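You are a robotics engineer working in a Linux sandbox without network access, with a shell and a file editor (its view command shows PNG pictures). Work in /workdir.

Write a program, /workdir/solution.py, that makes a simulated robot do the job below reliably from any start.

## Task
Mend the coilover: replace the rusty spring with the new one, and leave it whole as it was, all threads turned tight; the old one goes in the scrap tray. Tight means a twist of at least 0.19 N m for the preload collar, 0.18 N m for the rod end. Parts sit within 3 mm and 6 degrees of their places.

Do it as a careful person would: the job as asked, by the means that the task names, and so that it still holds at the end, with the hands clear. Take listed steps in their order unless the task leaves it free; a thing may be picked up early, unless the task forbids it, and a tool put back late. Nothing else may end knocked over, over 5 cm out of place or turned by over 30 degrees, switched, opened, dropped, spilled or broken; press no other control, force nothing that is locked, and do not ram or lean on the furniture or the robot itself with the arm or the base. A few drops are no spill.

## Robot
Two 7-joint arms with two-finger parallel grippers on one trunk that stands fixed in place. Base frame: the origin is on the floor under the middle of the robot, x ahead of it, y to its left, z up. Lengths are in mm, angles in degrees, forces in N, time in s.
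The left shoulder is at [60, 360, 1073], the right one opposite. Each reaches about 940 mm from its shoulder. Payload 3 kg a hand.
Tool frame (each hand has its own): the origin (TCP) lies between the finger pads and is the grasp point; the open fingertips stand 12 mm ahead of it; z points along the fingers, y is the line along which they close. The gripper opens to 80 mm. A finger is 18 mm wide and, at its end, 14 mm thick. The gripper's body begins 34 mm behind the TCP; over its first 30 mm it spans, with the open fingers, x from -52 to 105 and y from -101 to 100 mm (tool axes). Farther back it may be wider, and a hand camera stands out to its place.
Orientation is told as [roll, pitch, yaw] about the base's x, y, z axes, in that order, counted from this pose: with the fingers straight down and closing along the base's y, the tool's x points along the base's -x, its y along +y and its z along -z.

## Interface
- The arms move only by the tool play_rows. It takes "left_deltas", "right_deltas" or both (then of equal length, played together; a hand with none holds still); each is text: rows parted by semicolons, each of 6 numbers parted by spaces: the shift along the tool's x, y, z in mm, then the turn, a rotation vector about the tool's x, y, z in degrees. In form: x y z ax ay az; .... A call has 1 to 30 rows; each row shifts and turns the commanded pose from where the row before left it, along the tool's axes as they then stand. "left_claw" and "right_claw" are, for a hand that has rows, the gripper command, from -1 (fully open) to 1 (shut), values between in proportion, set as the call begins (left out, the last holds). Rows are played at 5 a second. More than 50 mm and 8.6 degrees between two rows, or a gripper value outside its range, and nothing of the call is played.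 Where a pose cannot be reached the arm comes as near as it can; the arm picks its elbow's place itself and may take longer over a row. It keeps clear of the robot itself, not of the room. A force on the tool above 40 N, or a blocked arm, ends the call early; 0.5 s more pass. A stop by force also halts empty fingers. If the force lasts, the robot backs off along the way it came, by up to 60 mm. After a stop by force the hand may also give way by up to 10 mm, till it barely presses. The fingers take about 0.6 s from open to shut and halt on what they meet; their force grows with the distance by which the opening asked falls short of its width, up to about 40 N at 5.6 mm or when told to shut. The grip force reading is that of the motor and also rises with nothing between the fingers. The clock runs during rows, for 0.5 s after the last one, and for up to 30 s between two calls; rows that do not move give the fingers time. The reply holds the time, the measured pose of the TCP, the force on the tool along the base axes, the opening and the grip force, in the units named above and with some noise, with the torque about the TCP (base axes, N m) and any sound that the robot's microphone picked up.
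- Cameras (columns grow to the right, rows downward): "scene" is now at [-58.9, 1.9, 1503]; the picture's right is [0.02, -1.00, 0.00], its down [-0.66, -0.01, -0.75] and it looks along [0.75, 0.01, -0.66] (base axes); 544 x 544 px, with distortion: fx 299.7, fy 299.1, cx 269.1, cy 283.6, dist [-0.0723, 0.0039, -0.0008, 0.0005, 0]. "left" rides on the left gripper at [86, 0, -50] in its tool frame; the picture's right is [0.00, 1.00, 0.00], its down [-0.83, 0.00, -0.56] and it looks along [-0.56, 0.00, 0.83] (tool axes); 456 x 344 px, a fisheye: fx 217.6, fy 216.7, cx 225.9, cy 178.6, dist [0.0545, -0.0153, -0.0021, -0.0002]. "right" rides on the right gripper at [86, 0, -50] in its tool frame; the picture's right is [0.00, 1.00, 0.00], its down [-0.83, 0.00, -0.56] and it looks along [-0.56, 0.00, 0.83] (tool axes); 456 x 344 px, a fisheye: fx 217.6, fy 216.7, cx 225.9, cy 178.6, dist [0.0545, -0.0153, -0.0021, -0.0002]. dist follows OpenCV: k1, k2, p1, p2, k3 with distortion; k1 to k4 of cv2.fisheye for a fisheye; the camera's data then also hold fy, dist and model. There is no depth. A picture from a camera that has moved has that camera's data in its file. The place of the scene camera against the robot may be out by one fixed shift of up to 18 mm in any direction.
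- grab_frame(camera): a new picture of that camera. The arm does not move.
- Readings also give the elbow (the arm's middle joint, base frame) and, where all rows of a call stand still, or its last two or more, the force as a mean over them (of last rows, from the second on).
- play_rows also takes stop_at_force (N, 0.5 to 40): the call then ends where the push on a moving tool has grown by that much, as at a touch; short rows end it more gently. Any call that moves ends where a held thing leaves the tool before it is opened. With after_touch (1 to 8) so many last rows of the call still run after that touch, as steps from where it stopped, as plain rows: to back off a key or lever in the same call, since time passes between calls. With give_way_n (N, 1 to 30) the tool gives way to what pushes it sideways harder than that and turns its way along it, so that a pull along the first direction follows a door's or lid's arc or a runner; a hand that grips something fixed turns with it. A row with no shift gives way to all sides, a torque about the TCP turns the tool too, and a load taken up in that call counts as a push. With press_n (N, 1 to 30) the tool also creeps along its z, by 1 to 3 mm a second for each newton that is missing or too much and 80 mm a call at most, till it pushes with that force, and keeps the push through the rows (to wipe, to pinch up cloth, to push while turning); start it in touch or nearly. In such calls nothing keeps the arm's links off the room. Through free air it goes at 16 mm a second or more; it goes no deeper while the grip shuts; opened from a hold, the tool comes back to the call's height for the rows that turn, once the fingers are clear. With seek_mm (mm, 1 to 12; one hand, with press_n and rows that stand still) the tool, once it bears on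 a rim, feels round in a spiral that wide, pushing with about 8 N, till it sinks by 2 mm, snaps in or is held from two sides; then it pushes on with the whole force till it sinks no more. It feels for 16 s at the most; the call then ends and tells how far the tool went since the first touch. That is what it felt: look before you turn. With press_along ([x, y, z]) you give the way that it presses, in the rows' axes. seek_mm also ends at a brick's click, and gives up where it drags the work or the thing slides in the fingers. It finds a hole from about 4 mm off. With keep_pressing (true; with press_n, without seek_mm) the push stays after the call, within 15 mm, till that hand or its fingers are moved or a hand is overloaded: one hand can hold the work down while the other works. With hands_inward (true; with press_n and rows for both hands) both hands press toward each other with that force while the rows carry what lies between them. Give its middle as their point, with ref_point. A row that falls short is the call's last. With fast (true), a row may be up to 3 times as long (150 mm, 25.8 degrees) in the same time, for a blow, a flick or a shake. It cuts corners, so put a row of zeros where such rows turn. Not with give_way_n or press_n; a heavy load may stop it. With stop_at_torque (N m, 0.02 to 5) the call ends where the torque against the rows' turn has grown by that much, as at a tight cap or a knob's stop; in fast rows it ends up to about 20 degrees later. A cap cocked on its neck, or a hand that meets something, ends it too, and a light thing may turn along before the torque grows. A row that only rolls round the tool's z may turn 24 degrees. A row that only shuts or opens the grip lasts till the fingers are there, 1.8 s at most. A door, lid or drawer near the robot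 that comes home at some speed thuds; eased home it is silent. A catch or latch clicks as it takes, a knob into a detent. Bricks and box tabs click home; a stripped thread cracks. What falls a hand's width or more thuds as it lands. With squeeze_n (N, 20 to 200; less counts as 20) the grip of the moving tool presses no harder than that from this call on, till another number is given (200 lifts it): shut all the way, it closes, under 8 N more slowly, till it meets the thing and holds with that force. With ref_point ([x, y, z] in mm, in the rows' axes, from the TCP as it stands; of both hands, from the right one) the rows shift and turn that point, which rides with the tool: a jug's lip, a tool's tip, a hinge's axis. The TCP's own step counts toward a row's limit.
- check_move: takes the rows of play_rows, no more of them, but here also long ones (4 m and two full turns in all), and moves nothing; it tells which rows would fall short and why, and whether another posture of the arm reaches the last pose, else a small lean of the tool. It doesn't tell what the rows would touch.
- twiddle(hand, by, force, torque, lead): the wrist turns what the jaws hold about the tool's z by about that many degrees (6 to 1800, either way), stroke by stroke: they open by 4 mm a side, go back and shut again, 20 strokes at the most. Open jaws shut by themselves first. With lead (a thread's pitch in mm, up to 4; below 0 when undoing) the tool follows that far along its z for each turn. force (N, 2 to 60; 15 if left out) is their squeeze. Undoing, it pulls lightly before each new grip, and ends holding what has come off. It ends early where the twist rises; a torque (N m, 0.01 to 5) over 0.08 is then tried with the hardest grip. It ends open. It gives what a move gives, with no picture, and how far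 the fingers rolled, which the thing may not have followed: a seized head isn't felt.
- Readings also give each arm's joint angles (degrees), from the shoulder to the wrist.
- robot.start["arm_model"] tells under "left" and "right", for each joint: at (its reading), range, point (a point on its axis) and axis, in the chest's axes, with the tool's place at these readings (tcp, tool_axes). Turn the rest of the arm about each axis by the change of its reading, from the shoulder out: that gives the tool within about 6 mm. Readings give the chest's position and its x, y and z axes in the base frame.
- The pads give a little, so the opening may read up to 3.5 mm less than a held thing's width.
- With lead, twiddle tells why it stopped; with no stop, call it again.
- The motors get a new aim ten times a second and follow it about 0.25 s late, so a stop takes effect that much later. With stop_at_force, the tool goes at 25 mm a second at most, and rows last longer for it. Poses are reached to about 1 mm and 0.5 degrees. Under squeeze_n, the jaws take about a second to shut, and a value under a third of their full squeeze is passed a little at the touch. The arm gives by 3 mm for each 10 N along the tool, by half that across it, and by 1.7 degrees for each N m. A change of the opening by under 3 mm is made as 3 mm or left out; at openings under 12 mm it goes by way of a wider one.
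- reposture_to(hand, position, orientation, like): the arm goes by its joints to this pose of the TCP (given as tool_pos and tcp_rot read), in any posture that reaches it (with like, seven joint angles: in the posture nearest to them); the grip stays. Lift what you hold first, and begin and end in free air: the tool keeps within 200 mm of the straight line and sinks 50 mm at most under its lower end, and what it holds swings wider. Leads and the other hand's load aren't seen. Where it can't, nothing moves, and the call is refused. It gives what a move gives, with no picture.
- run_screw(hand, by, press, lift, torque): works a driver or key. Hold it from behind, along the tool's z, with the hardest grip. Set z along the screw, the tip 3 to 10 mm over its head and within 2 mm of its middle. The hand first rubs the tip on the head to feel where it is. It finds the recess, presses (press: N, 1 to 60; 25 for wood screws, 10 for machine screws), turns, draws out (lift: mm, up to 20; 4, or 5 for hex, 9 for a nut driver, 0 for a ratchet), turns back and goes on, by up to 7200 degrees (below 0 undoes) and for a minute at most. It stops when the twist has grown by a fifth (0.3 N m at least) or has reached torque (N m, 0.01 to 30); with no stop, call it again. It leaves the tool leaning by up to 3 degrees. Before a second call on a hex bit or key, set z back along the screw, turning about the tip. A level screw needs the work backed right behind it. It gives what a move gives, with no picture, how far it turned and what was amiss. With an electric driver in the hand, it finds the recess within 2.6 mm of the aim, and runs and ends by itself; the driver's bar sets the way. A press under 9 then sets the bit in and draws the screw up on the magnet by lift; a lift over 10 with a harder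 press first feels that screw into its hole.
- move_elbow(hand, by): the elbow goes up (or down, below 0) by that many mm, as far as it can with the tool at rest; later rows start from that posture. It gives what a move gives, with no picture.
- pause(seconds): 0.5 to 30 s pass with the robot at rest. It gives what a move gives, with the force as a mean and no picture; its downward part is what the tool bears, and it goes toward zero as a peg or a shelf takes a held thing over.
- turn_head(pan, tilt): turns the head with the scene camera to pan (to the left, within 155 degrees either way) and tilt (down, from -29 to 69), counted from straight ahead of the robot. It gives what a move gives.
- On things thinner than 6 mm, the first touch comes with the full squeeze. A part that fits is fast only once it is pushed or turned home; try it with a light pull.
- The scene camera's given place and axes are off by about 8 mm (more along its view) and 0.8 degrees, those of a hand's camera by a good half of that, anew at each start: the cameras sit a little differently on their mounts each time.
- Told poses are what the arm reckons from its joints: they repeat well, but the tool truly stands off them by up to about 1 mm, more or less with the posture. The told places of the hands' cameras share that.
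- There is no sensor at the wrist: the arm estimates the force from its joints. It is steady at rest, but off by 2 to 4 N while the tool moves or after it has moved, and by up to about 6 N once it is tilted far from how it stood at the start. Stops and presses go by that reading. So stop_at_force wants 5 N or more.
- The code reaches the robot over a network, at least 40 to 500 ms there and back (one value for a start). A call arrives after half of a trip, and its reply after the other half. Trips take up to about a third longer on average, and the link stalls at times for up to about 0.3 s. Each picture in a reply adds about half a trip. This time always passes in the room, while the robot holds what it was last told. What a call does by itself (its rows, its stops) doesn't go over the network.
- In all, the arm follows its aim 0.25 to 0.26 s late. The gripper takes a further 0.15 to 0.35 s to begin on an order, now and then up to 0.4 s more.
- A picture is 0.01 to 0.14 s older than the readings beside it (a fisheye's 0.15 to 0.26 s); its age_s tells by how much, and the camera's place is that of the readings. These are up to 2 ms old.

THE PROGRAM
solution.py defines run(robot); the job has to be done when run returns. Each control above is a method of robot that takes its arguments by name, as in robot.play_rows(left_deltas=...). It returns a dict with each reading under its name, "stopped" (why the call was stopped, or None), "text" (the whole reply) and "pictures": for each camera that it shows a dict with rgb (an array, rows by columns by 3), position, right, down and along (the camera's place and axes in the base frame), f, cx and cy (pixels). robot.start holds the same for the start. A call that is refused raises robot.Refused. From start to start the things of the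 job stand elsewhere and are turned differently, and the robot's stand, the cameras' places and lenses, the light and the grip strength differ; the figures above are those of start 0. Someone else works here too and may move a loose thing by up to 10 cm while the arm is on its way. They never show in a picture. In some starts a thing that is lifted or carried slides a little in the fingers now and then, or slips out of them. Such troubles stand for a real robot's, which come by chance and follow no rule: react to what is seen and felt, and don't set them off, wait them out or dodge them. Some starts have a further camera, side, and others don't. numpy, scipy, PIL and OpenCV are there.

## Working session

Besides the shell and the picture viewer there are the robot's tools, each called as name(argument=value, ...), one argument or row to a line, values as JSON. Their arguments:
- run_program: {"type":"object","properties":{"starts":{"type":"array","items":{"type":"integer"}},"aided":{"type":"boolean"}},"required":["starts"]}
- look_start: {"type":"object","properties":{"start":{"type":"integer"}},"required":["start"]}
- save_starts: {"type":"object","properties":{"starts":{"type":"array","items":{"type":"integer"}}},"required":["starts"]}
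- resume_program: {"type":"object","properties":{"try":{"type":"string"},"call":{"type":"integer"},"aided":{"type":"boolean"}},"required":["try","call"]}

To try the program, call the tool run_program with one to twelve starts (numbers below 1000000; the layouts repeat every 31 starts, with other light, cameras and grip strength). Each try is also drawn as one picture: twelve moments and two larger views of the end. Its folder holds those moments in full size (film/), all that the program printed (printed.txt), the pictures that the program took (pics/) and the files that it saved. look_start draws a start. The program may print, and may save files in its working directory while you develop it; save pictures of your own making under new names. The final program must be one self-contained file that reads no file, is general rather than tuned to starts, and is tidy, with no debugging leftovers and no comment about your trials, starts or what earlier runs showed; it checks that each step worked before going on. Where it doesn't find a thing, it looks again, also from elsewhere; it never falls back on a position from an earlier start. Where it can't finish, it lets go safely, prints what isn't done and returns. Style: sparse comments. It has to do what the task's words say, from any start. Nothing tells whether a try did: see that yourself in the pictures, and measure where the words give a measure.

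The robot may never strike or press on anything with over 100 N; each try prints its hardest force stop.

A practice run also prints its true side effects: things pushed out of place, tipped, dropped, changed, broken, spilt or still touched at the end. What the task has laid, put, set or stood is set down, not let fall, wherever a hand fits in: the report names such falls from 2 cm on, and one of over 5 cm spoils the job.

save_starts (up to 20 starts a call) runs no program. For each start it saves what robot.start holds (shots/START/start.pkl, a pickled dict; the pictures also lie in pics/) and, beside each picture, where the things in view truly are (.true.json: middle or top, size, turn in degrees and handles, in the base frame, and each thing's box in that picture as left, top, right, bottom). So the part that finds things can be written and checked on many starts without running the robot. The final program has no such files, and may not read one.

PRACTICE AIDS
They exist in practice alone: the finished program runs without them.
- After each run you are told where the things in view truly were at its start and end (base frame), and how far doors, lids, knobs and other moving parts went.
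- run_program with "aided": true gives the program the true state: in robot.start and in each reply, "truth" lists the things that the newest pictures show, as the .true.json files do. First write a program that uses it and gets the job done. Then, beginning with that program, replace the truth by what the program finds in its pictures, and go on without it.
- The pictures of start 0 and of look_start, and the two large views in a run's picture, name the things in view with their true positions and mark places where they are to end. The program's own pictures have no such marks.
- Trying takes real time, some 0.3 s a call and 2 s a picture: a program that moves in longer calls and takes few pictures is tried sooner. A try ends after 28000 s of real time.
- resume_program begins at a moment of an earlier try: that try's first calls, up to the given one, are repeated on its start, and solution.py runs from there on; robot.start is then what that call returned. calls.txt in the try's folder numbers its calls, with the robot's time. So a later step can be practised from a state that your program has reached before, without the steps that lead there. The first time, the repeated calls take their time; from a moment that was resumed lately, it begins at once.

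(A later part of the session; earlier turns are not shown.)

```bash
cd /workdir; cat src/10_geometry.py src/20_models.py src/30_vision.py
```

```text
"""Swap the rusty spring of a coilover for the new one. Lengths in mm, angles in degrees."""
from collections import namedtuple
from functools import cached_property
from itertools import combinations, islice
from operator import itemgetter

import cv2
import numpy as np
from scipy.ndimage import gaussian_filter1d
from scipy.optimize import least_squares
from scipy.spatial import cKDTree
from scipy.spatial.transform import Rotation

X, Y, Z = np.eye(3)
norm, inv = np.linalg.norm, np.linalg.inv


def unit(v):
    return v / (norm(v, axis=-1, keepdims=True) + 1e-12)


def wrap(angle, period=360):
    return (angle + period / 2) % period - period / 2


def bearing(v):
    return np.degrees(np.arctan2(v[1], v[0]))


def frame(place=(0, 0, 0), axes=np.eye(3)):
    T = np.eye(4)
    T[:3, :3], T[:3, 3] = axes, place
    return T


def turn(vector):
    return frame(axes=Rotation.from_rotvec(vector, degrees=True).as_matrix())


def motion(step):
    return frame(step[:3]) @ turn(step[3:])


def turn_of(T):
    return Rotation.from_matrix(T[:3, :3]).as_rotvec(degrees=True)


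def at(T):
    return T[:3, 3].copy()


def apply(T, points):
    return np.asarray(points, float) @ T[:3, :3].T + T[:3, 3]


def about(point, motion):
    return frame(point) @ motion @ frame(-point)


def tilt(T):
    return np.degrees(np.arccos(np.clip(T[2, 2], -1, 1)))


def ring(radius, z, n=36, phase=0):
    a = np.radians(phase + np.arange(n) * 360 / n)
    return np.c_[radius * np.cos(a), radius * np.sin(a), np.full(n, z)]


def drum(radius, low, high, n=36, phase=0):
    return np.r_[ring(radius, low, n, phase), ring(radius, high, n, phase)]


def grid(xs, ys, zs):
    return np.stack(np.meshgrid(xs, ys, zs), -1).reshape(-1, 3).astype(float)


def fence(x, y, zs):
    return np.r_[grid(np.linspace(-x, x, 21), [-y, y], zs), grid([-x, x], np.linspace(-y, y, 29), zs)]


def hand(place, yaw=0, lean=0):
    """The tool pointing down, then leaning ahead along its yaw with the camera on the low side."""
    return frame(place) @ turn(yaw * Z) @ turn((180 - lean) * Y)


def raised(T, height):
    return frame(height * Z) @ T


class Model:
    """Shells of convex pieces, with the rims that show from below and from above.
    The origin is the middle of the foot and z points up."""

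    def __init__(self, colour, proof, shells, spins=(0,), falls=(), rims=((), ())):
        self.colour, self.proof, self.shells, self.spins, self.rims = colour, proof, shells, spins, rims
        self.points = np.concatenate([piece for shell in shells for piece in shell])
        self.cloud = self.points[np.unique(np.rint(self.points / 6), axis=0, return_index=True)[1]]
        ways = np.r_[ring(1, 0, 12), ring(1, 1, 12, 15), ring(1, -1, 12, 15), [Z, -Z]]
        self.hull = self.points[np.unique((self.points @ ways.T).argmax(0))]
        self.middle = self.points[:, 2].max() / 2 * Z
        self.flip = about(self.middle, turn(180 * X))
        self.rests = [np.eye(4)]
        for fall in falls:
            T = turn(fall) @ frame(-self.middle)
            self.rests.append(frame(-self.lowest(T) * Z) @ T)

    def lowest(self, T):
        return apply(T, self.points)[:, 2].min()


def wire(low, high, turns):
    loop = apply(frame(23.6 * X) @ turn(90 * X), ring(3, 0, 12))
    loops = [apply(turn(360 * turns * s * Z), loop) + (low + s * (high - low)) * Z
             for s in np.linspace(0, 1, 24 * turns + 1)]
    return [np.r_[a, b] for a, b in zip(loops, loops[1:])]


NEW, OLD, SEAT, END, TRAY = 'new spring', 'rusty spring', 'spring seat', 'rod end', 'scrap tray'
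COIL = [wire(3, 3, 1) + wire(3.5, 104.7, 6) + wire(105, 105, 1)]
EYE = np.r_[apply(frame(30 * Z) @ turn(90 * X), drum(12.8, -5, 5)), grid([-6.5, 6.5], [-5, 5], [16])]
MODELS = {
    NEW: Model('blue', 0.28, COIL, range(0, 360, 60), [90 * X]),
    OLD: Model('rust', 0.22, COIL, range(0, 360, 60), [90 * X]),
    SEAT: Model('gold', 0.2, [[np.r_[ring(17.4, 0), drum(19.5, 2.5, 6.4)]], [drum(26.2, 6.4, 10.5)], [drum(14, 10.5, 19)]],
                rims=([ring(5.8, 6.4), ring(15.2, 0)], [ring(5.25, 19)])),
    END: Model('steel', 0.32, [[drum(7.8, 0, 16, 6, 30)], [EYE]], range(0, 180, 30), [96 * X, 78 * Y]),
    TRAY: Model('red', 0.25, [[fence(59, 84, [0, 20, 40])]]),
}
PLATE = Model('blue', 0.2, [[fence(46, 62, [0, 6])]])
BLOCK = fence(21, 28, range(0, 55, 9))
DAMPER = np.concatenate([ring(np.interp(z, [80, 88, 142, 165, 166], [27, 17, 17, 11, 5]), z, 18)
                         for z in range(58, 209, 6)])
HOME = {NEW: 79, OLD: 79, SEAT: 180.3, END: 199.3}  # height of each part's foot over the bench
ROD_TIP, THREAD, PITCH = 208, 7.5, 1.25
CLAMPING = 83  # the turn from meeting the seat to being tight
TIGHT = 0.27  # N m; the 0.18 asked for, with a margin for the noise of the reading

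Grasp = namedtuple('Grasp', 'pose width touch')


def grasps(height, leans, spins, width, pad=(0, 0), touch=False):
    """Tool poses in the part's frame that put the point pad (tool x, z) on its axis at this height."""
    return [Grasp(hand(height * Z, spin, lean) @ frame([-pad[0], 0, -pad[1]]), width, touch)
            for lean in leans for spin in spins]


AROUND, FACES, RIM = range(0, 360, 15), (0, 180), (90, 270)
BY_END = grasps(93, (35, 42, 50, 0, -20), AROUND, 53) + grasps(98, (57,), AROUND, 53, (-3, 6))
BY_END += [g._replace(pose=MODELS[NEW].flip @ g.pose) for g in BY_END]
BY_SIDE = [g for height in (20, 54, 88) for g in grasps(height, (-130, -90, -50, 90), AROUND, 53)]
FITTING = {NEW: BY_END, OLD: BY_END,
           SEAT: grasps(23.6, (0,), AROUND, 28, touch=True),
           END: grasps(31.5, (0,), FACES, 12)}
SHIFTING = {NEW: BY_END + BY_SIDE, OLD: BY_END + BY_SIDE,
            SEAT: FITTING[SEAT] + grasps(8.5, (0, 30), AROUND, 53, (2, 5.5), True)
            + grasps(8.5, (180, -150), AROUND, 53, (2, 3.5), True) + grasps(8.5, (90,), AROUND, 53, (-7.5, 4)),
            END: FITTING[END] + grasps(31.5, (0, 35, -35), RIM, 26)
            + grasps(31, (32, -46, 78, -78), FACES, 12, (0, 3))
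            + grasps(31, (-62, 130), RIM, 26, (5.5, 8), True) + grasps(31, (-96, 96), RIM, 26, (0, 7), True)}


def ramp(x, low, high):
    return np.clip((x - low) / (high - low), 0, 1)


def sample(image, uv):
    uv = uv.astype(np.float32)
    flat = uv.reshape(-1, uv.shape[-2], 2)
    parts = [cv2.remap(image, flat[i:i + 30000], None, cv2.INTER_LINEAR) for i in range(0, len(flat), 30000)]
    return np.concatenate(parts).reshape(uv.shape[:-1] + image.shape[2:])


def outline(model, T, eye, count=150, size=480):
    """Points on the model's visible outlines as seen from eye, and their outward directions."""
    ahead = unit(apply(T, model.middle) - eye)
    side = unit(np.cross(ahead, [0.6, 0.8, 0.01]))
    camera = frame(eye, np.c_[side, np.cross(ahead, side), ahead])
    local = apply(inv(T), eye)
    shells = [[rim] for rim in model.rims[int(local[2] > 0)]]
    shells += sorted(model.shells, key=lambda shell: norm(np.mean(shell, (0, 1)) - local))
    shells = [apply(inv(camera) @ T, shell) for shell in shells]
    scale = (size / 2 - 8) / max(np.abs(s[..., :2] / s[..., 2:]).max() for s in shells)
    nearer = np.zeros((size, size), np.uint8)
    points, outward = [], []
    for shell in shells:
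        flat = shell[..., :2] / shell[..., 2:] * scale + size / 2
        mask = np.zeros_like(nearer)
        for piece in np.rint(flat * 16).astype(np.int32):
            cv2.fillConvexPoly(mask, cv2.convexHull(piece), 255, shift=4)
        u, v = np.concatenate(cv2.findContours(mask, cv2.RETR_LIST, cv2.CHAIN_APPROX_NONE)[0])[:, 0].T
        u, v = np.array([u, v])[:, nearer[v, u] == 0]
        soft = cv2.GaussianBlur(mask.astype(np.float32), (0, 0), 2.5)
        outward.append(unit(np.c_[soft[v, u - 1] - soft[v, u + 1], soft[v - 1, u] - soft[v + 1, u], 0 * u]))
        depth = shell.reshape(-1, 3)[cKDTree(flat.reshape(-1, 2)).query(np.c_[u, v])[1], 2:]
        points.append(np.c_[(u - size / 2) / scale, (v - size / 2) / scale, 0 * u + 1] * depth)
        nearer |= mask
    points, outward = np.concatenate(points), np.concatenate(outward)
    pick = np.linspace(0, len(points) - 1, count).astype(int)
    return apply(camera, points[pick]), outward[pick] @ camera[:3, :3].T


class View:
    """A picture of the hand's fisheye camera. trim corrects its place on the mount."""

    def __init__(self, picture, tool, gap, trim):
        self.picture, self.tool, self.gap = picture, tool, gap
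        self.rgb = np.asarray(picture['rgb'], np.uint8)
        axes = np.c_[picture['right'], picture['down'], picture['along']]
        self.told = frame(picture['position'], Rotation.from_matrix(axes).as_matrix())
        self.focus = np.array([picture['f'], picture['fy']])
        self.centre = np.array([picture['cx'], picture['cy']]) - 0.5
        self.adjust(trim)

    def adjust(self, trim):
        self.camera = self.told @ motion(trim)

    def bend(self, angle):
        return angle * np.polyval([*self.picture['dist'][::-1], 1], angle ** 2)

    def project(self, points):
        d = apply(inv(self.camera), points)
        r = np.hypot(d[..., :1], d[..., 1:2]) + 1e-9
        return d[..., :2] / r * self.bend(np.minimum(np.arctan2(r, d[..., 2:]), 1.5)) * self.focus + self.centre

    def rays(self, uv):
        d, table = (uv - self.centre) / self.focus, np.linspace(0, 1.5, 400)
        angle = np.interp(norm(d, axis=1, keepdims=True), self.bend(table), table)
        return np.c_[unit(d) * np.sin(angle), np.cos(angle)] @ self.camera[:3, :3].T

    def cover(self, pieces, grow=0):
        mask = np.zeros(self.rgb.shape[:2], np.float32)
        for piece in pieces:
            cv2.fillConvexPoly(mask, cv2.convexHull(np.rint(self.project(piece)).astype(np.int32)), 1)
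        return cv2.dilate(mask, np.ones((2 * grow + 1,) * 2, np.uint8))

    @cached_property
    def clear(self):
        """1 where neither the lens's rim nor the hand is in the way."""
        half = self.gap / 2
        finger = [grid([-9, 9], [half, half + 14], [-5, 12.5]),
                  np.r_[grid([-9, 9], [half + 8, half + 14], [-5]), grid([-10, 10], [half + 18, half + 26], [-24])],
                  grid([-11, 11], [half + 11, half + 26], [-23, -34])]
        pieces = [piece * [1, side, 1] for piece in finger for side in (1, -1)]
        pieces += [grid([-14, 14], [y, y + 20], [-33, -70]) for y in range(-160, 160, 20)]
        mask = 1 - self.cover([apply(self.tool, piece) for piece in pieces], 2)
        v, u = np.indices(mask.shape)
        return mask * (np.hypot(u - self.centre[0], v - self.centre[1]) < 1.13 * self.focus[0])

    @cached_property
    def smooth(self):
        return cv2.GaussianBlur(np.float32(self.rgb), (0, 0), 0.6) + 10

    @cached_property
    def colours(self):
        a, b = np.moveaxis(-np.diff(np.log(self.smooth)), 2, 0)
        woody = (a > 0.05) & (b > 0.15) & (b - a > -0.02) & (b - 0.6 * a < 0.34)
        vivid = np.hypot(a, b) / np.median(np.r_[np.hypot(a, b)[woody], 0.35]).item()
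        light = self.smooth.mean(2)
        shade, crease = (light / (cv2.medianBlur(np.uint8(light - 10), n) + np.float32(10)) for n in (51, 7))
        blue = ramp(a + b, 0, -0.45)
        grey = np.maximum(ramp(vivid, 0.75, 0.45), ramp(shade, 0.8, 0.55) * ramp(abs(b - a - 0.05), 0.2, 0.1))
        return {'blue': blue,
                'gold': ramp(b - 0.6 * a, 0.28, 0.52),
                'red': ramp(a - b, 0.3, 0.55),
                'rust': ramp(a - b, -0.04, 0.1) * ramp(a - b, 0.55, 0.35) * ramp(a, 0.1, 0.2),
                'steel': grey * (1 - cv2.dilate(blue, np.ones((5, 5)))),
                'wood': np.float32(woody & (crease > 0.88))}

    def edges(self, colour, uv, normal, reach):
        """How well each place along each normal serves as the rim of a thing of this colour."""
        steps = np.arange(-4 * reach - 6, 4 * reach + 7) / 4
        line = uv[:, None] + steps[:, None] * normal[:, None]
        across = normal[:, None, ::-1] * [1, -1]
        seen = sum(sample(np.dstack([self.smooth, self.colours[colour]]), line + s * across) for s in (-1, 0, 1)) / 3
        jump = norm(seen[:, 8:-2, :3] - seen[:, 2:-8, :3], axis=2)
        peak = (jump[:, 1:-1] >= jump[:, 2:]) & (jump[:, 1:-1] > jump[:, :-2])
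        change = np.log((seen[:, 9:-3, :3] + 1) / (seen[:, 3:-9, :3] + 1))
        contrast = change.mean(2) ** 2 + 2 * (np.diff(change) ** 2).sum(2)
        strength = contrast / (contrast + 0.12 ** 2)
        plain = {'steel': 0.7, 'gold': 0.4}.get(colour, 0.1)
        tint = plain + (1 - plain) * ramp(seen[:, :-12, 3] - seen[:, 12:, 3], 0, 0.6)
        return peak * strength * tint * sample(self.clear, line[:, 6:-6])


def calibrate(views):
    """The trim that makes the rays to matching features meet, or None if too few match."""
    sift = cv2.SIFT_create(contrastThreshold=0.02, enable_precise_upscale=True)
    found = [sift.detectAndCompute(cv2.cvtColor(v.rgb, cv2.COLOR_RGB2GRAY),
                                   cv2.erode(np.uint8(v.clear), np.ones((9, 9)))) for v in views]
    pairs = []
    for (a, (keys_a, marks_a)), (b, (keys_b, marks_b)) in combinations(zip(views, found), 2):
        if min(len(keys_a), len(keys_b)) > 2 and norm(at(a.camera) - at(b.camera)) > 30:
            uv = [keys_a[m.queryIdx].pt + keys_b[m.trainIdx].pt
                  for m, other in cv2.BFMatcher().knnMatch(marks_a, marks_b, k=2)
                  if m.distance < 0.7 * other.distance and keys_a[m.queryIdx].size < 8]
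            pairs.append((a, b, np.reshape(uv, (-1, 4))))
    if not pairs:
        return None
    doubt = np.array([4, 4, 4, 0.3, 0.3, 0.3])

    def misses(x):
        for view in views:
            view.adjust(x * doubt)
        out = [0.3 * x]
        for a, b, uv in pairs:
            ray_a, ray_b, base = a.rays(uv[:, :2]), b.rays(uv[:, 2:]), unit(at(a.camera) - at(b.camera))
            lever = norm(np.c_[np.cross(base, ray_a), np.cross(base, ray_b)], axis=1)
            out.append(a.focus[0] * (np.cross(base, ray_a) * ray_b).sum(1) / lever)
        return np.concatenate(out)

    x = np.zeros(6)
    for scale in (3, 1, 0.4):
        x = least_squares(misses, x, loss='cauchy', f_scale=scale).x
    return x * doubt if (np.abs(misses(x)) < 1).sum() > 80 else None


def fit(model, T, views, shifts, turns=(), reaches=(8, 4, 3)):
    """Pull the model's outline onto the edges in the views, by steps of the order of these shift
    and turn vectors. Returns the pose and the share of the outline that found an edge."""
    free = np.array([[*s, 0, 0, 0] for s in shifts] + [[0, 0, 0, *t] for t in turns])
    moved = np.zeros(len(free))
    for reach in reaches:
        middle = apply(T, model.middle)
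        slopes, edges = [], []
        for view in views:
            points, outward = outline(model, T, at(view.camera), 100 + len(model.shells[0]))
            uv = view.project(points)
            shown = sample(view.clear, uv) > 0.99
            if shown.mean() < 0.25:
                continue
            points, outward, uv = points[shown], outward[shown], uv[shown]
            normal = unit(view.project(points + 0.1 * outward) - uv)
            shifts = [view.project(apply(about(middle, motion(s)), points)) - uv for s in free / 100]
            slopes.append(100 * (shifts * normal).sum(2).T)
            edges.append(view.edges(model.colour, uv, normal, reach))
        if not edges:
            return T, 0.0
        slopes, edges = np.concatenate(slopes), np.concatenate(edges)
        offsets = np.arange(-4 * reach, 4 * reach + 1) / 4
        step = np.zeros(len(free))
        if reach > 4:
            soft = np.pad(gaussian_filter1d(edges, 4, axis=1, mode='constant'), ((0, 0), (1, 1)))
            trials = np.random.default_rng(0).normal(size=(1500, len(free))) * np.linspace(0, 1.2, 1500)[:, None]
            for width in (1, 0.3):
                tried = step + width * trials
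                index = np.clip(np.rint(4 * (tried @ slopes.T + reach)).astype(int) + 1, 0, soft.shape[1] - 1)
                step = tried[soft[np.arange(len(soft)), index].sum(1).argmax()]
        for blur in np.geomspace(1.5, 0.6, 12):
            pull = edges * np.exp(-0.5 * ((offsets - (slopes @ step)[:, None]) / blur) ** 2)
            total = pull.sum(1)
            weight = total / (total + 0.2)
            wanted = pull @ offsets / (total + 1e-9)
            step = np.linalg.solve((slopes.T * weight) @ slopes + 3 * np.eye(len(free)),
                                   (slopes.T * weight) @ wanted - 3 * moved)
        moved += step
        T = about(middle, motion(step @ free)) @ T
    return T, float(pull.max(1).mean())


def likeness(model, T, places, views, layers):
    """For the model shifted from T to each place: how much more of its colour lies within its
    outline than around it. layers holds, for each view, the weighted colour and the weight."""
    ways = ring(1, 0, 12)[:, :2]
    score = weight = 0
    for view, layer in zip(views, layers):
        uv = view.project(places[:, None] + apply(T, model.hull))
        rim = np.take_along_axis(uv, (uv @ ways.T).argmax(1)[..., None], 1)
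        rim, around = (np.hstack([r, (r + np.roll(r, 1, 1)) / 2]) for r in (rim, rim + 4 * ways))
        middle = rim.mean(1, keepdims=True)
        within = sample(layer, np.hstack([middle + s * (rim - middle) for s in (0.4, 0.8)])).mean(1)
        around = sample(layer, around).mean(1)
        score = score + within[:, 0] - within[:, 1] * (around[:, 0] + 0.03) / (around[:, 1] + 0.03)
        weight = weight + within[:, 1]
    return score / (weight + 0.3)


def search(model, poses, places, views, layers):
    """The likeliest of these poses shifted to these places, best first."""
    found = []
    for T in poses:
        middles = places + apply(T, model.middle)
        hint = sum(sample(cv2.blur(layer[..., 0], (15, 15)), view.project(middles)[:, None])[:, 0]
                   for view, layer in zip(views, layers))
        near = places[hint > 0.05]
        if len(near):
            score = likeness(model, T, near, views, layers)
            for _ in range(2):
                best = near[score.argmax()]
                found.append((score.max(), frame(best) @ T))
                score[norm(near - best, axis=1) < 40] = 0
    found.sort(key=lambda f: -f[0])
    return [T for score, T in found[:16] if score > max(0.1, 0.6 * found[0][0])]
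```

```bash
cd /workdir; cat src/40_arm.py src/50_bench.py
```

```text
SHOULDER = np.array([60, -360, 1073.0])
REACH, TWIST, FINGERTIP = 713, 155, 12.5
HAND = np.array([[0, y, z, 24] for y in range(-80, 81, 20) for z in (-55, -82)]
                + [[0, 0, z, 50] for z in (-135, -170, -205, -240)]
                + [[-48, y, z, 7] for y in (-11, 11) for z in (-48, -62, -75)]
                + [[x, y, z, 9] for x, z in ((88, -56), (98, -68), (80, -68)) for y in (-12, 12)]
                + [[55, 0, -80, 12], [0, -75, -135, 27]], float)
FINGER = np.array([[x, 7, z, 7] for x in (-3, 3) for z in (6, -2)] + [[0, 15, -14, 9], [0, 19, -27, 10]], float)


def lean_of(T):
    return unit(np.cross(T[:3, 2], Z)) * (180 - tilt(T))


def middle_yaw(place):
    return bearing(place - SHOULDER) + 43


def twist_of(T):
    """The tool's yaw, counted from the middle of the wrist's range."""
    return wrap(bearing(-(turn(-lean_of(T)) @ T)[:, 0]) - middle_yaw(at(T)))


def wrist_of(T):
    knuckle = at(T) - 207 * T[:3, 2]
    axle = unit(np.cross(T[:3, 2], SHOULDER - knuckle))
    return knuckle + 88 * np.cross(axle, T[:3, 2]), axle


def stretch(T):
    return norm(wrist_of(T)[0] - SHOULDER)


def within_reach(T, spare=15):
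    inward = unit((SHOULDER - at(T)) * [1, 1, 0])
    for _ in range(4):
        T = frame(inward * max(0, stretch(T) - REACH + spare)) @ T
    return T


def balls(T, gap):
    """Centres and radii of balls around the fingers (first), the hand, the wrist and the forearm."""
    finger = FINGER + [0, gap / 2, 0, 0]
    tool = np.r_[finger, finger * [1, -1, 1, 1], HAND]
    wrist, axle = wrist_of(T)
    back = unit(unit(SHOULDER - wrist) + 0.25 * Z)
    arm = [wrist + a * axle + b * back for a in (-60, 0, 60) for b in (0, 60, 120)]
    return np.r_[apply(T, tool[:, :3]), arm], np.r_[tool[:, 3], [58] * len(arm)]


def line(start, goal, step=40, swing=8):
    a, b = (np.r_[at(T), lean_of(T), twist_of(T) + middle_yaw(at(T))] for T in (start, goal))
    d = b - a
    n = int(max(norm(d[:3]) / step, (norm(d[3:6]) + abs(d[6])) / swing)) + 1
    return [motion(s[:6]) @ hand(0 * Z, s[6]) for s in np.linspace(a, b, n + 1)[1:]]


def rows_text(rows):
    return '; '.join(' '.join(f'{v:.3f}' for v in row) for row in rows)


class Arm:
    """The right arm; it alone reaches the coilover."""

    REST = [np.zeros(6)]

    def __init__(self, robot):
        self.robot, self.trim = robot, np.zeros(6)
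        self.read(robot.start)

    def read(self, reply):
        axes = Rotation.from_euler('xyz', reply['right_tcp_rot'], degrees=True).as_matrix()
        self.pose = frame(reply['right_tool_pos'], axes) @ turn(180 * Y)
        self.gap, self.torque = reply['right_finger_gap'], reply['right_ft_torque'][2]
        self.joints = reply['right_joint angles']

    def play(self, rows, gap=None, **stops):
        """Whether all the rows were played to their end."""
        if gap is not None:
            stops['right_claw'] = float(np.clip(1 - gap / 40, -1, 1))
        for i in range(0, len(rows), 30):
            reply = self.robot.play_rows(right_deltas=rows_text(rows[i:i + 30]), **stops)
            self.read(reply)
            if reply['stopped'] or 'out of reach' in reply['text']:
                return False
        return True

    def rows(self, poses):
        steps = [inv(a) @ b for a, b in zip([self.pose] + poses, poses)]
        return [np.r_[at(step), turn_of(step)] for step in steps]

    def path(self, stations, step=40, swing=8):
        return [T for a, b in zip([self.pose] + stations, stations) for T in line(a, b, step, swing)]

    def can(self, stations):
        try:
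            reply = self.robot.check_move(right_deltas=rows_text(self.rows(self.path(stations, 150, 24))))
        except self.robot.Refused:
            return False
        return 'every row is in reach' in reply['text']

    def move(self, *stations, step=40, **options):
        return self.play(self.rows(self.path(list(stations), step)) + 2 * self.REST, **options)

    def rise(self, height):
        self.move(within_reach(raised(self.pose, height), 0), step=15)

    def roll(self, angle, step=23, rise=PITCH, **options):
        """Turn about the upright tool's axis, rising by so much for each turn."""
        n = int(abs(angle) / step) + 1
        return self.play([[0, 0, -angle / 360 * rise / n, 0, 0, -angle / n]] * n, **options)

    def reposture(self, place):
        like = list(self.robot.start['right_joint angles'])
        self.read(self.robot.reposture_to(hand='right', position=[float(v) for v in place], orientation=[0, 0, 0], like=like))

    def jaws(self, gap):
        self.play(self.REST, gap)

    def look(self):
        return View(self.robot.grab_frame(camera='right')['pictures']['right'], self.pose, self.gap, self.trim)


class Retry(Exception):
    """The step went wrong and has to be begun again."""


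def way_up(T, views):
    """The spring seat near T: upright if the views show the plain top of its boss, else upside down."""
    model = MODELS[SEAT]
    T, _ = fit(model, T @ model.flip if tilt(T) > 90 else T, views, [4 * X, 4 * Y], reaches=(10, 4))
    top = apply(T, [ring(radius, 19) for radius in (7.5, 9, 10.5, 12)])
    streaks = max(np.log(sample(view.smooth, view.project(top)).mean(2) + 1).std(0).mean() for view in views)
    return T @ model.flip if streaks > 0.085 else T


class Bench:
    """What is known of the things on the bench."""

    def __init__(self, rig):
        self.rig, self.where = rig, {}

    @property
    def level(self):
        return self.rig[2, 3]

    def home(self, name):
        return raised(self.rig, HOME[name])

    def on_damper(self, T):
        return norm((at(T) - at(self.rig))[:2]) < 15 and T[2, 3] > self.level + 60

    def lift(self, name, T):
        """How far the part has to rise from T to be carried off."""
        return max(0, self.level + ROD_TIP + 10 - MODELS[name].lowest(T)) if self.on_damper(T) else 25

    def obstacles(self, but=None):
        rig = np.r_[DAMPER, BLOCK, grid(range(-46, 47, 7), range(-62, 63, 7), [5])]
        things = [apply(T, MODELS[name].cloud) for name, T in self.where.items() if name != but]
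        return cKDTree(np.concatenate([apply(self.rig, rig)] + things))

    def room(self, obstacles, T, gap, load=None):
        centres, radii = balls(T, gap)
        over_bench = (centres[:, 2] - radii - self.level)[2 * len(FINGER):].min()
        if load is not None:
            centres, radii = np.r_[centres, apply(T, load)], np.r_[radii, np.zeros(len(load))]
        return min(over_bench, (obstacles.query(centres, distance_upper_bound=100)[0] - radii).min())

    def layers(self, name, views):
        fixed = [BLOCK, drum(29, 50, 192 if name == END else 165)] + [PLATE.points] * (name == NEW)
        pieces = [apply(self.rig, piece) for piece in fixed]
        pieces += [apply(T, MODELS[other].points) for other, T in self.where.items()
                   if name == END and other in (NEW, OLD, SEAT)]
        weights = [view.clear * (1 - view.cover(pieces, 2)) for view in views]
        return [np.dstack([w * view.colours[MODELS[name].colour], w]) for view, w in zip(views, weights)]

    def match(self, name, T, views):
        """The pose near T that fits the views best, and how well."""
        model, axis = MODELS[name], T[:3, 2]
        if name == SEAT:
            T = way_up(T, views)
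        turns = [10 * Z] + [20 * axis] * (name in (NEW, OLD))
        T, _ = fit(model, T, views, [4 * X, 4 * Y], turns, (10, 4))
        return fit(model, T, views, [X, Y, (0.1 if len(views) == 1 else 1.5) * Z], [t / 3 for t in turns], (3,))

    def on_axis(self, name, starts, views):
        """The pose on the damper near one of these that fits best."""
        model = MODELS[name]
        starts = [T @ turn(spin * Z) for T in starts for spin in model.spins]
        T, _ = max((fit(model, T, views, [0.7 * X, 0.7 * Y, 2 * Z], [15 * Z], (8, 3)) for T in starts), key=itemgetter(1))
        return fit(model, T, views, [0.3 * X, 0.3 * Y, Z], [3 * Z], (3,))

    def on_bench(self, name, views, not_at=()):
        """The resting pose anywhere on the bench that fits best. A place that misled twice is left out."""
        model, coil = MODELS[name], name in (NEW, OLD)
        places, bare = self.cells[::3, ::3].reshape(-1, 3), self.space[::3, ::3].ravel() > 2
        usable = (norm((places - SHOULDER)[:, :2], axis=1) < 990) & (places[:, 0] > 470)
        usable &= sum(norm((places - place)[:, :2], axis=1) < 25 for place in not_at) < 2
        regions = [(usable, 1)]
        if name in (SEAT, END):  # small parts show only from close by, and best where there was nothing before
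            usable &= np.min([norm(places - at(view.camera), axis=1) for view in views], axis=0) < 480
            regions = [(usable & bare, 1), (usable & ~bare, 0.7)]
        poses = []
        for rest in model.rests:
            headings = 360 if name == END else 180 if name == TRAY or (coil and tilt(rest)) else 1
            poses += [turn(a * Z) @ rest for a in range(0, headings, 20)]
        best, layers = (None, 0), self.layers(name, views)
        for region, odds in regions:
            for start in search(model, poses, places[region], views, layers)[:5 if coil else 16]:
                for spin in model.spins if coil else [0]:
                    T, quality = self.match(name, start @ turn(spin * Z), views)
                    best = max(best, (T, odds * quality), key=itemgetter(1))
        return best

    def chart(self, views):
        """Note how far each point of the bench is from anything but bare wood."""
        self.cells = grid(range(400, 1050, 2), range(-800, 260, 2), [self.level]).reshape(530, 325, 3)
        bare = [sample(view.colours['wood'] * view.clear, view.project(self.cells)) > 0.5 for view in views]
        self.space = 2 * np.max([cv2.distanceTransform(np.uint8(b), cv2.DIST_L2, 5) for b in bare], axis=0)

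    def free_spot(self, name):
        cells, space = self.cells[::5, ::5].reshape(-1, 3), self.space[::5, ::5].ravel()
        space = np.minimum(space + 15, cKDTree(self.obstacles(name).data[:, :2]).query(cells[:, :2])[0])
        awkward = np.maximum(abs(norm((cells - SHOULDER)[:, :2], axis=1) - 660) - 30, 0)
        return cells[(np.minimum(space, 130) - awkward - 0.15 * norm(cells - at(self.rig), axis=1)).argmax()]
```

```bash
cd /workdir; cat src/60_job.py
```

```text
class Handler:
    """Finds, takes, carries and sets down loose parts."""

    def __init__(self, robot):
        self.robot, self.arm = robot, Arm(robot)
        self.bench = self.held = None
        self.last_seen, self.not_at, self.blocked = {}, [], []

    @property
    def part(self):
        return self.arm.pose @ self.hold

    def check_grip(self):
        if self.held and self.arm.gap < self.width - 5:
            self.arm.jaws(0)
            if self.arm.gap < self.width / 3:
                name, self.held = self.held, None
                self.last_seen[name] = self.part
                raise Retry(f'the {name} slipped out of the fingers')

    def lose(self, name):
        self.last_seen[name] = self.bench.where.pop(name)
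        self.not_at.append(apply(self.last_seen[name], MODELS[name].middle))

    def move(self, *stations, step=40, **options):
        done = self.arm.move(*stations, step=min(step, 16) if self.held else step, **options)
        self.check_grip()
        return done

    def feel(self, goal):
        """Move gently; whether the goal was reached without a touch."""
        return self.move(goal, step=4, stop_at_force=6)

    def go(self, goal, gap):
        if not self.travel(goal, gap):
            raise Retry('the arm finds no clear way')

    def travel(self, goal, gap=None, then=()):
        """Go to goal clear of everything; False if there is no such way, or none on to the poses in then."""
        bench, start = self.bench, self.arm.pose
        obstacles = bench.obstacles()
        load = apply(self.hold, MODELS[self.held].cloud) if self.held else None

        def room(T):
            return bench.room(obstacles, T, max(gap or 0, self.arm.gap), load)

        needed = [min(room(T), 20) - 2 for T in (start, goal)]

        def is_free(T):
            away = [n + 0.25 * (norm((at(T) - at(end))[:2]) + norm(turn_of(inv(end) @ T)))
                    for n, end in zip(needed, (start, goal))]
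            return stretch(T) < REACH + 3 and room(T) > min(20, *away) - 1

        overhang = max(T[2, 3] - apply(T, [12 * Z] if load is None else load)[:, 2].min() for T in (start, goal))
        heights = np.arange(bench.level + 130 + overhang, bench.level + 430, 25)
        refused = 0
        for height in [0] * int(norm((at(goal) - at(start))[:2]) < 40) + list(heights):
            vias = [within_reach(raised(T, height - T[2, 3]), 3) for T in (start, goal) if T[2, 3] < height - 1]
            if not all(map(is_free, self.arm.path(vias + [goal], 15, 8))):
                continue
            if self.arm.can([*vias, goal, *then]):
                legs = [vias, [goal]] if goal[2, 3] < min(height, heights[0]) - 30 else [vias + [goal]]
                for leg in legs:
                    if not self.move(*leg, gap=gap):
                        raise Retry('the arm was stopped on its way')
                    if leg is vias:
                        self.watch_out()
                return True
            refused += 1
            if refused == 2:
                break
        return False

    def watch_out(self):
        """Before going down, see that the new spring, which is tall and loose, has not been moved."""
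        before = self.bench.where.get(NEW)
        if before is not None and not self.bench.on_damper(before) and self.recognise(NEW, [self.arm.look()]):
            if apart(NEW, before, self.bench.where[NEW]) > 15:
                raise Retry('the new spring has moved')

    def vantages(self, place):
        bench = self.bench
        around = [np.minimum(place, [900, 100, 0])] + [at(bench.rig) + d for d in ([-150, -60, 0], [0, -220, 0], [-20, 160, 0], [-200, -330, 0])]
        for height, turns in ((270, (0, 70)), (330, (-50, 140))):
            for target in around:
                for yaw in bearing(target - SHOULDER) + np.array(turns):
                    T = hand([*target[:2], bench.level + height], yaw, 8)
                    yield within_reach(T @ frame(70 * X))

    def recognise(self, name, views, strictness=1):
        """Whether the views show the part; its pose is noted if they do."""
        bench, proof = self.bench, MODELS[name].proof
        known = bench.where.get(name)
        last = self.last_seen.get(name) if known is None else known
        T, quality = None, 0
        if last is not None and bench.on_damper(last):
            starts = [raised(bench.home(name), h) for h in (0, 6)] if known is None else [known]
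            T, quality = bench.on_axis(name, starts, views)
        elif known is not None:
            T, quality = bench.match(name, known, views)
        seen = quality >= strictness * proof
        if not seen or (name == END and tilt(T) > 45):
            other, rival = bench.on_bench(name, views, self.not_at)
            if rival >= max(proof, quality):
                T, seen = other, True
        if seen:
            bench.where[name] = T
        return seen

    def locate(self, name):
        """Look for a part whose place isn't known, from one side after another."""
        if name in self.bench.where:
            return
        views = []
        for T in self.vantages(at(self.last_seen.get(name, self.bench.rig))):
            if self.travel(T, None if self.held else 80):
                views.append(self.arm.look())
                if len(views) > 1 and self.recognise(name, views[-2:]) and self.bears_out(name):
                    return
        self.not_at = []
        raise Retry(f'the {name} is nowhere to be seen')

    def bears_out(self, name):
        """Whether a small part still shows when seen from close above."""
        place = apply(self.bench.where[name], MODELS[name].middle)
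        above = within_reach(hand(place + 80 * Z, bearing(place - SHOULDER)) @ frame(-20 * X))
        if name not in (SEAT, END) or not self.travel(above) or self.recognise(name, [self.arm.look()]):
            return True
        self.lose(name)
        return False

    def confirm(self, name):
        """Look at the part anew, and begin again if it is no longer about where it was."""
        before = self.bench.where[name]
        if not self.recognise(name, [self.arm.look()], 0.65):
            self.lose(name)
            raise Retry(f'the {name} is not where it was')
        now = self.bench.where[name]
        twins = [now @ turn(a * Z) for a in (FACES if name == END else [0])]
        now = self.bench.where[name] = min(twins, key=lambda T: norm(turn_of(inv(before) @ T)))
        if apart(name, before, now) > 10:
            self.arm.rise(30)
            self.bears_out(name)
            raise Retry(f'the {name} has moved')

    def effort(self, obstacles, T, gap, rise):
        """How awkward it is to work at this tool pose and to rise from it; inf if it can't be done."""
        lean, far = 180 - tilt(T), max(stretch(T), stretch(raised(T, rise)))
        if abs(T[2, 1]) > 0.2 or lean > 95 or far > REACH or abs(twist_of(T)) > TWIST:
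            return np.inf
        room = min(self.bench.room(obstacles, raised(T, h), gap) for h in (0, 20, 45))
        if room < 0:
            return np.inf
        outward = T[:3, 2] @ unit((at(T) - SHOULDER) * [1, 1, 0])
        strain = lean / 40 + abs(twist_of(T) + 43) / 100 + 3 * ramp(outward, 0.6, 0.9) + ramp(far, 700, REACH)
        return strain + 8 * abs(T[2, 1]) + 3 * ramp(room, 20, 0)

    def placings(self, name, hold, gap, goals):
        """The goals that can be served with the part held like this, easiest first."""
        obstacles = self.bench.obstacles(name)
        rated = [(self.effort(obstacles, goal @ inv(hold), gap, self.bench.lift(name, goal)), goal) for goal in goals]
        return [goal for effort, goal in sorted(rated, key=itemgetter(0)) if effort < np.inf]

    def pick(self, name, choices, goals):
        """Grip the part so that it can be brought to one of the goals; False if no grasp allows that."""
        bench, T = self.bench, self.bench.where[name]
        obstacles, rise = bench.obstacles(name), max(bench.lift(name, T), 40)
        rated = [(self.effort(obstacles, T @ g.pose, opening(g.width), rise)
                  + sum(5 * np.allclose(T @ g.pose, B, atol=[0.3, 0.3, 0.3, 8]) for B in self.blocked), g) for g in choices]
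        usable = (g for effort, g in sorted(rated, key=itemgetter(0))
                  if effort < np.inf and self.placings(name, inv(g.pose), opening(g.width), goals))
        for grasp in islice(usable, 10):
            if self.travel(raised(T @ grasp.pose, 40), opening(grasp.width), [T @ grasp.pose]):
                self.close_on(name, grasp)
                return True
        return False

    def close_on(self, name, grasp):
        arm, where = self.arm, self.bench.where

        def aim():
            if name != END or arm.pose[2, 0] > -0.3:  # a level camera cannot tell how far off so small a part is
                self.confirm(name)
            spins = np.array(FACES) if name == END else np.arange(360)
            return min((where[name] @ turn(a * Z) @ grasp.pose for a in spins), key=lambda T: -np.trace(inv(T) @ arm.pose))

        T = aim()
        arm.move(frame([*at(T)[:2], arm.pose[2, 3]], T[:3, :3]))
        if self.feel(raised(T, 3)):
            T = aim()
            self.feel(raised(T, 2.5))
            if not self.feel(raised(T, -4 * grasp.touch)):
                arm.move(raised(arm.pose, 0.5))
        arrived = norm(at(arm.pose) - at(T)) < 4.6
        if arrived:
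            arm.jaws(0)
        if not arrived or not -4 < arm.gap - grasp.width < 1.5:
            arm.jaws(opening(grasp.width))
            self.blocked.append(T)
            self.lose(name)
            raise Retry(f'the fingers did not get their grip on the {name}')
        offset = at(inv(T) @ arm.pose) * [1, 0, not grasp.touch]
        self.hold = frame(-offset) @ inv(T) @ where.pop(name)
        self.held, self.width, self.slid, self.not_at = name, grasp.width, False, []
        self.sighting = self.gauge(self.hold, arm.look())
        if name in (NEW, OLD):
            self.hold = self.sighting[0]

    def gauge(self, hold, view, doubt=1):
        """The held part's pose in the tool's frame, and how well it fits."""
        x, y, z = view.tool[:3, :3].T
        T = view.tool @ hold
        turns = [2 * doubt * y] + [x, 4 * T[:3, 2]] * (self.held in (NEW, OLD))
        T, quality = fit(MODELS[self.held], T, [view], [doubt * x, 0.5 * y, doubt * z], turns, (4 * doubt, 4, 3))
        return inv(view.tool) @ T, quality

    def has_slid(self):
        """Look at the held part; whether it has shifted in the fingers since the last look."""
        if self.held == SEAT and self.width > 50:  # held by its rim, too little of it shows
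            return False
        view, (before, reference) = self.arm.look(), self.sighting
        now, quality = self.gauge(before, view)
        if quality < 0.7 * reference:
            slides = [frame(shift) for shift in grid([-8, 0, 8], [0], [-4, 4, 11, 18])]
            slides += [about(5 * Z, turn(angle * Y)) for angle in range(-63, 64, 9)]
            far = max((self.gauge(slide @ before, view, 3) for slide in slides), key=itemgetter(1))
            if far[1] > 1.2 * quality:
                now, quality = far
        if apart(self.held, before, now) < 2.2:
            return False
        self.hold, self.sighting, self.slid = now, (now, quality), True
        return True

    def lift_off(self):
        if not self.move(raised(self.arm.pose, self.bench.lift(self.held, self.part)), step=10):
            raise Retry(f'the {self.held} does not come free')

    def carry(self, goals):
        """Bring the held part over the easiest of the goals, and return that goal."""
        name = self.held
        for _ in range(4):
            for goal in self.placings(name, self.hold, opening(self.width), goals)[:12]:
                T = goal @ inv(self.hold)
                if self.travel(raised(T, self.bench.lift(name, goal)), then=[T]):
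                    break
            else:
                break
            if not self.has_slid():
                return goal
        raise Retry(f'the {name} cannot be brought to its place as it is held')

    def lower(self, goal, beyond=4):
        """Lower the held part until it touches; how far above the goal that is."""
        self.feel(raised(goal, -beyond) @ inv(self.hold))
        return self.part[2, 3] - goal[2, 3]

    def release(self):
        self.bench.where[self.held], self.held = self.part, None
        self.arm.jaws(opening(self.width))
        self.arm.rise(40)

    def set_down(self, goals):
        name = self.held
        for _ in range(3):
            goal = self.carry(goals)
            short = self.lower(goal, 7)
            if short < 20 if self.bench.on_damper(goal) else -6 < short < 12 and not self.has_slid():
                self.release()
                self.bench.where[name] = goal
                return
            self.lift_off()
        raise Retry(f'the {name} does not come to rest where it should')

    def parking(self, name):
        spot = self.bench.free_spot(name)
        return [frame(spot) @ turn(a * Z) for a in AROUND]

    def stagings(self, name):
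        """Sets of goals from which the part is easier to take: upright, or else a step toward that."""
        upright = self.parking(name)
        yield upright
        if name == SEAT:
            for way in (np.eye(4), MODELS[SEAT].flip):
                yield [self.bench.home(SEAT) @ turn(a * Z) @ way for a in AROUND]
        else:
            spot, spins = at(upright[0]), FACES if name == END else range(0, 360, 5)
            ends = [np.eye(4)] if name == END else [np.eye(4), MODELS[name].flip]
            yield [frame(spot) @ turn((bearing(SHOULDER - spot) - bearing(rest[:, 2])) * Z) @ rest @ end @ turn(s * Z)
                   for rest in MODELS[name].rests[1:] for end in ends for s in spins]

    def take(self, name, goals):
        """Grip the part for fitting it at one of the goals, regrasping by way of the bench where needed."""
        for _ in range(4):
            self.locate(name)
            if self.pick(name, FITTING[name], goals):
                return
            for staged in self.stagings(name):
                if self.pick(name, SHIFTING[name], staged):
                    self.lift_off()
                    self.set_down(staged)
                    break
            else:
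                self.lose(name)
                break
        raise Retry(f'no grip on the {name} is within reach')

    def unwind(self):
        """Go back to an ordinary posture, high over the bench, if the forearm has wound up."""
        arm, high = self.arm, self.bench.level + 390
        if abs(arm.joints[4]) > 110:
            arm.rise(high - arm.pose[2, 3])
            if arm.pose[2, 3] > high - 20:
                arm.reposture([620, -320, high])
                self.check_grip()

    def clear_hand(self):
        """Put down whatever is held, and get the fingers out from among the things."""
        if self.held:
            self.has_slid()
            self.lift_off()
            self.unwind()
            for staged in self.stagings(self.held):
                if self.placings(self.held, self.hold, opening(self.width), staged):
                    return self.set_down(staged)
            raise Retry(f'the {self.held} cannot be set down as it is held')
        if self.bench:
            self.arm.jaws(opening(self.arm.gap - 16))
            self.arm.rise(30)
            self.unwind()


def apart(name, A, B):
    ends = [0 * Z, 2 * MODELS[name].middle]
    return norm(apply(A, ends) - apply(B, ends), axis=1).max()


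def opening(width):
    return 44 if width < 30 else 80
```

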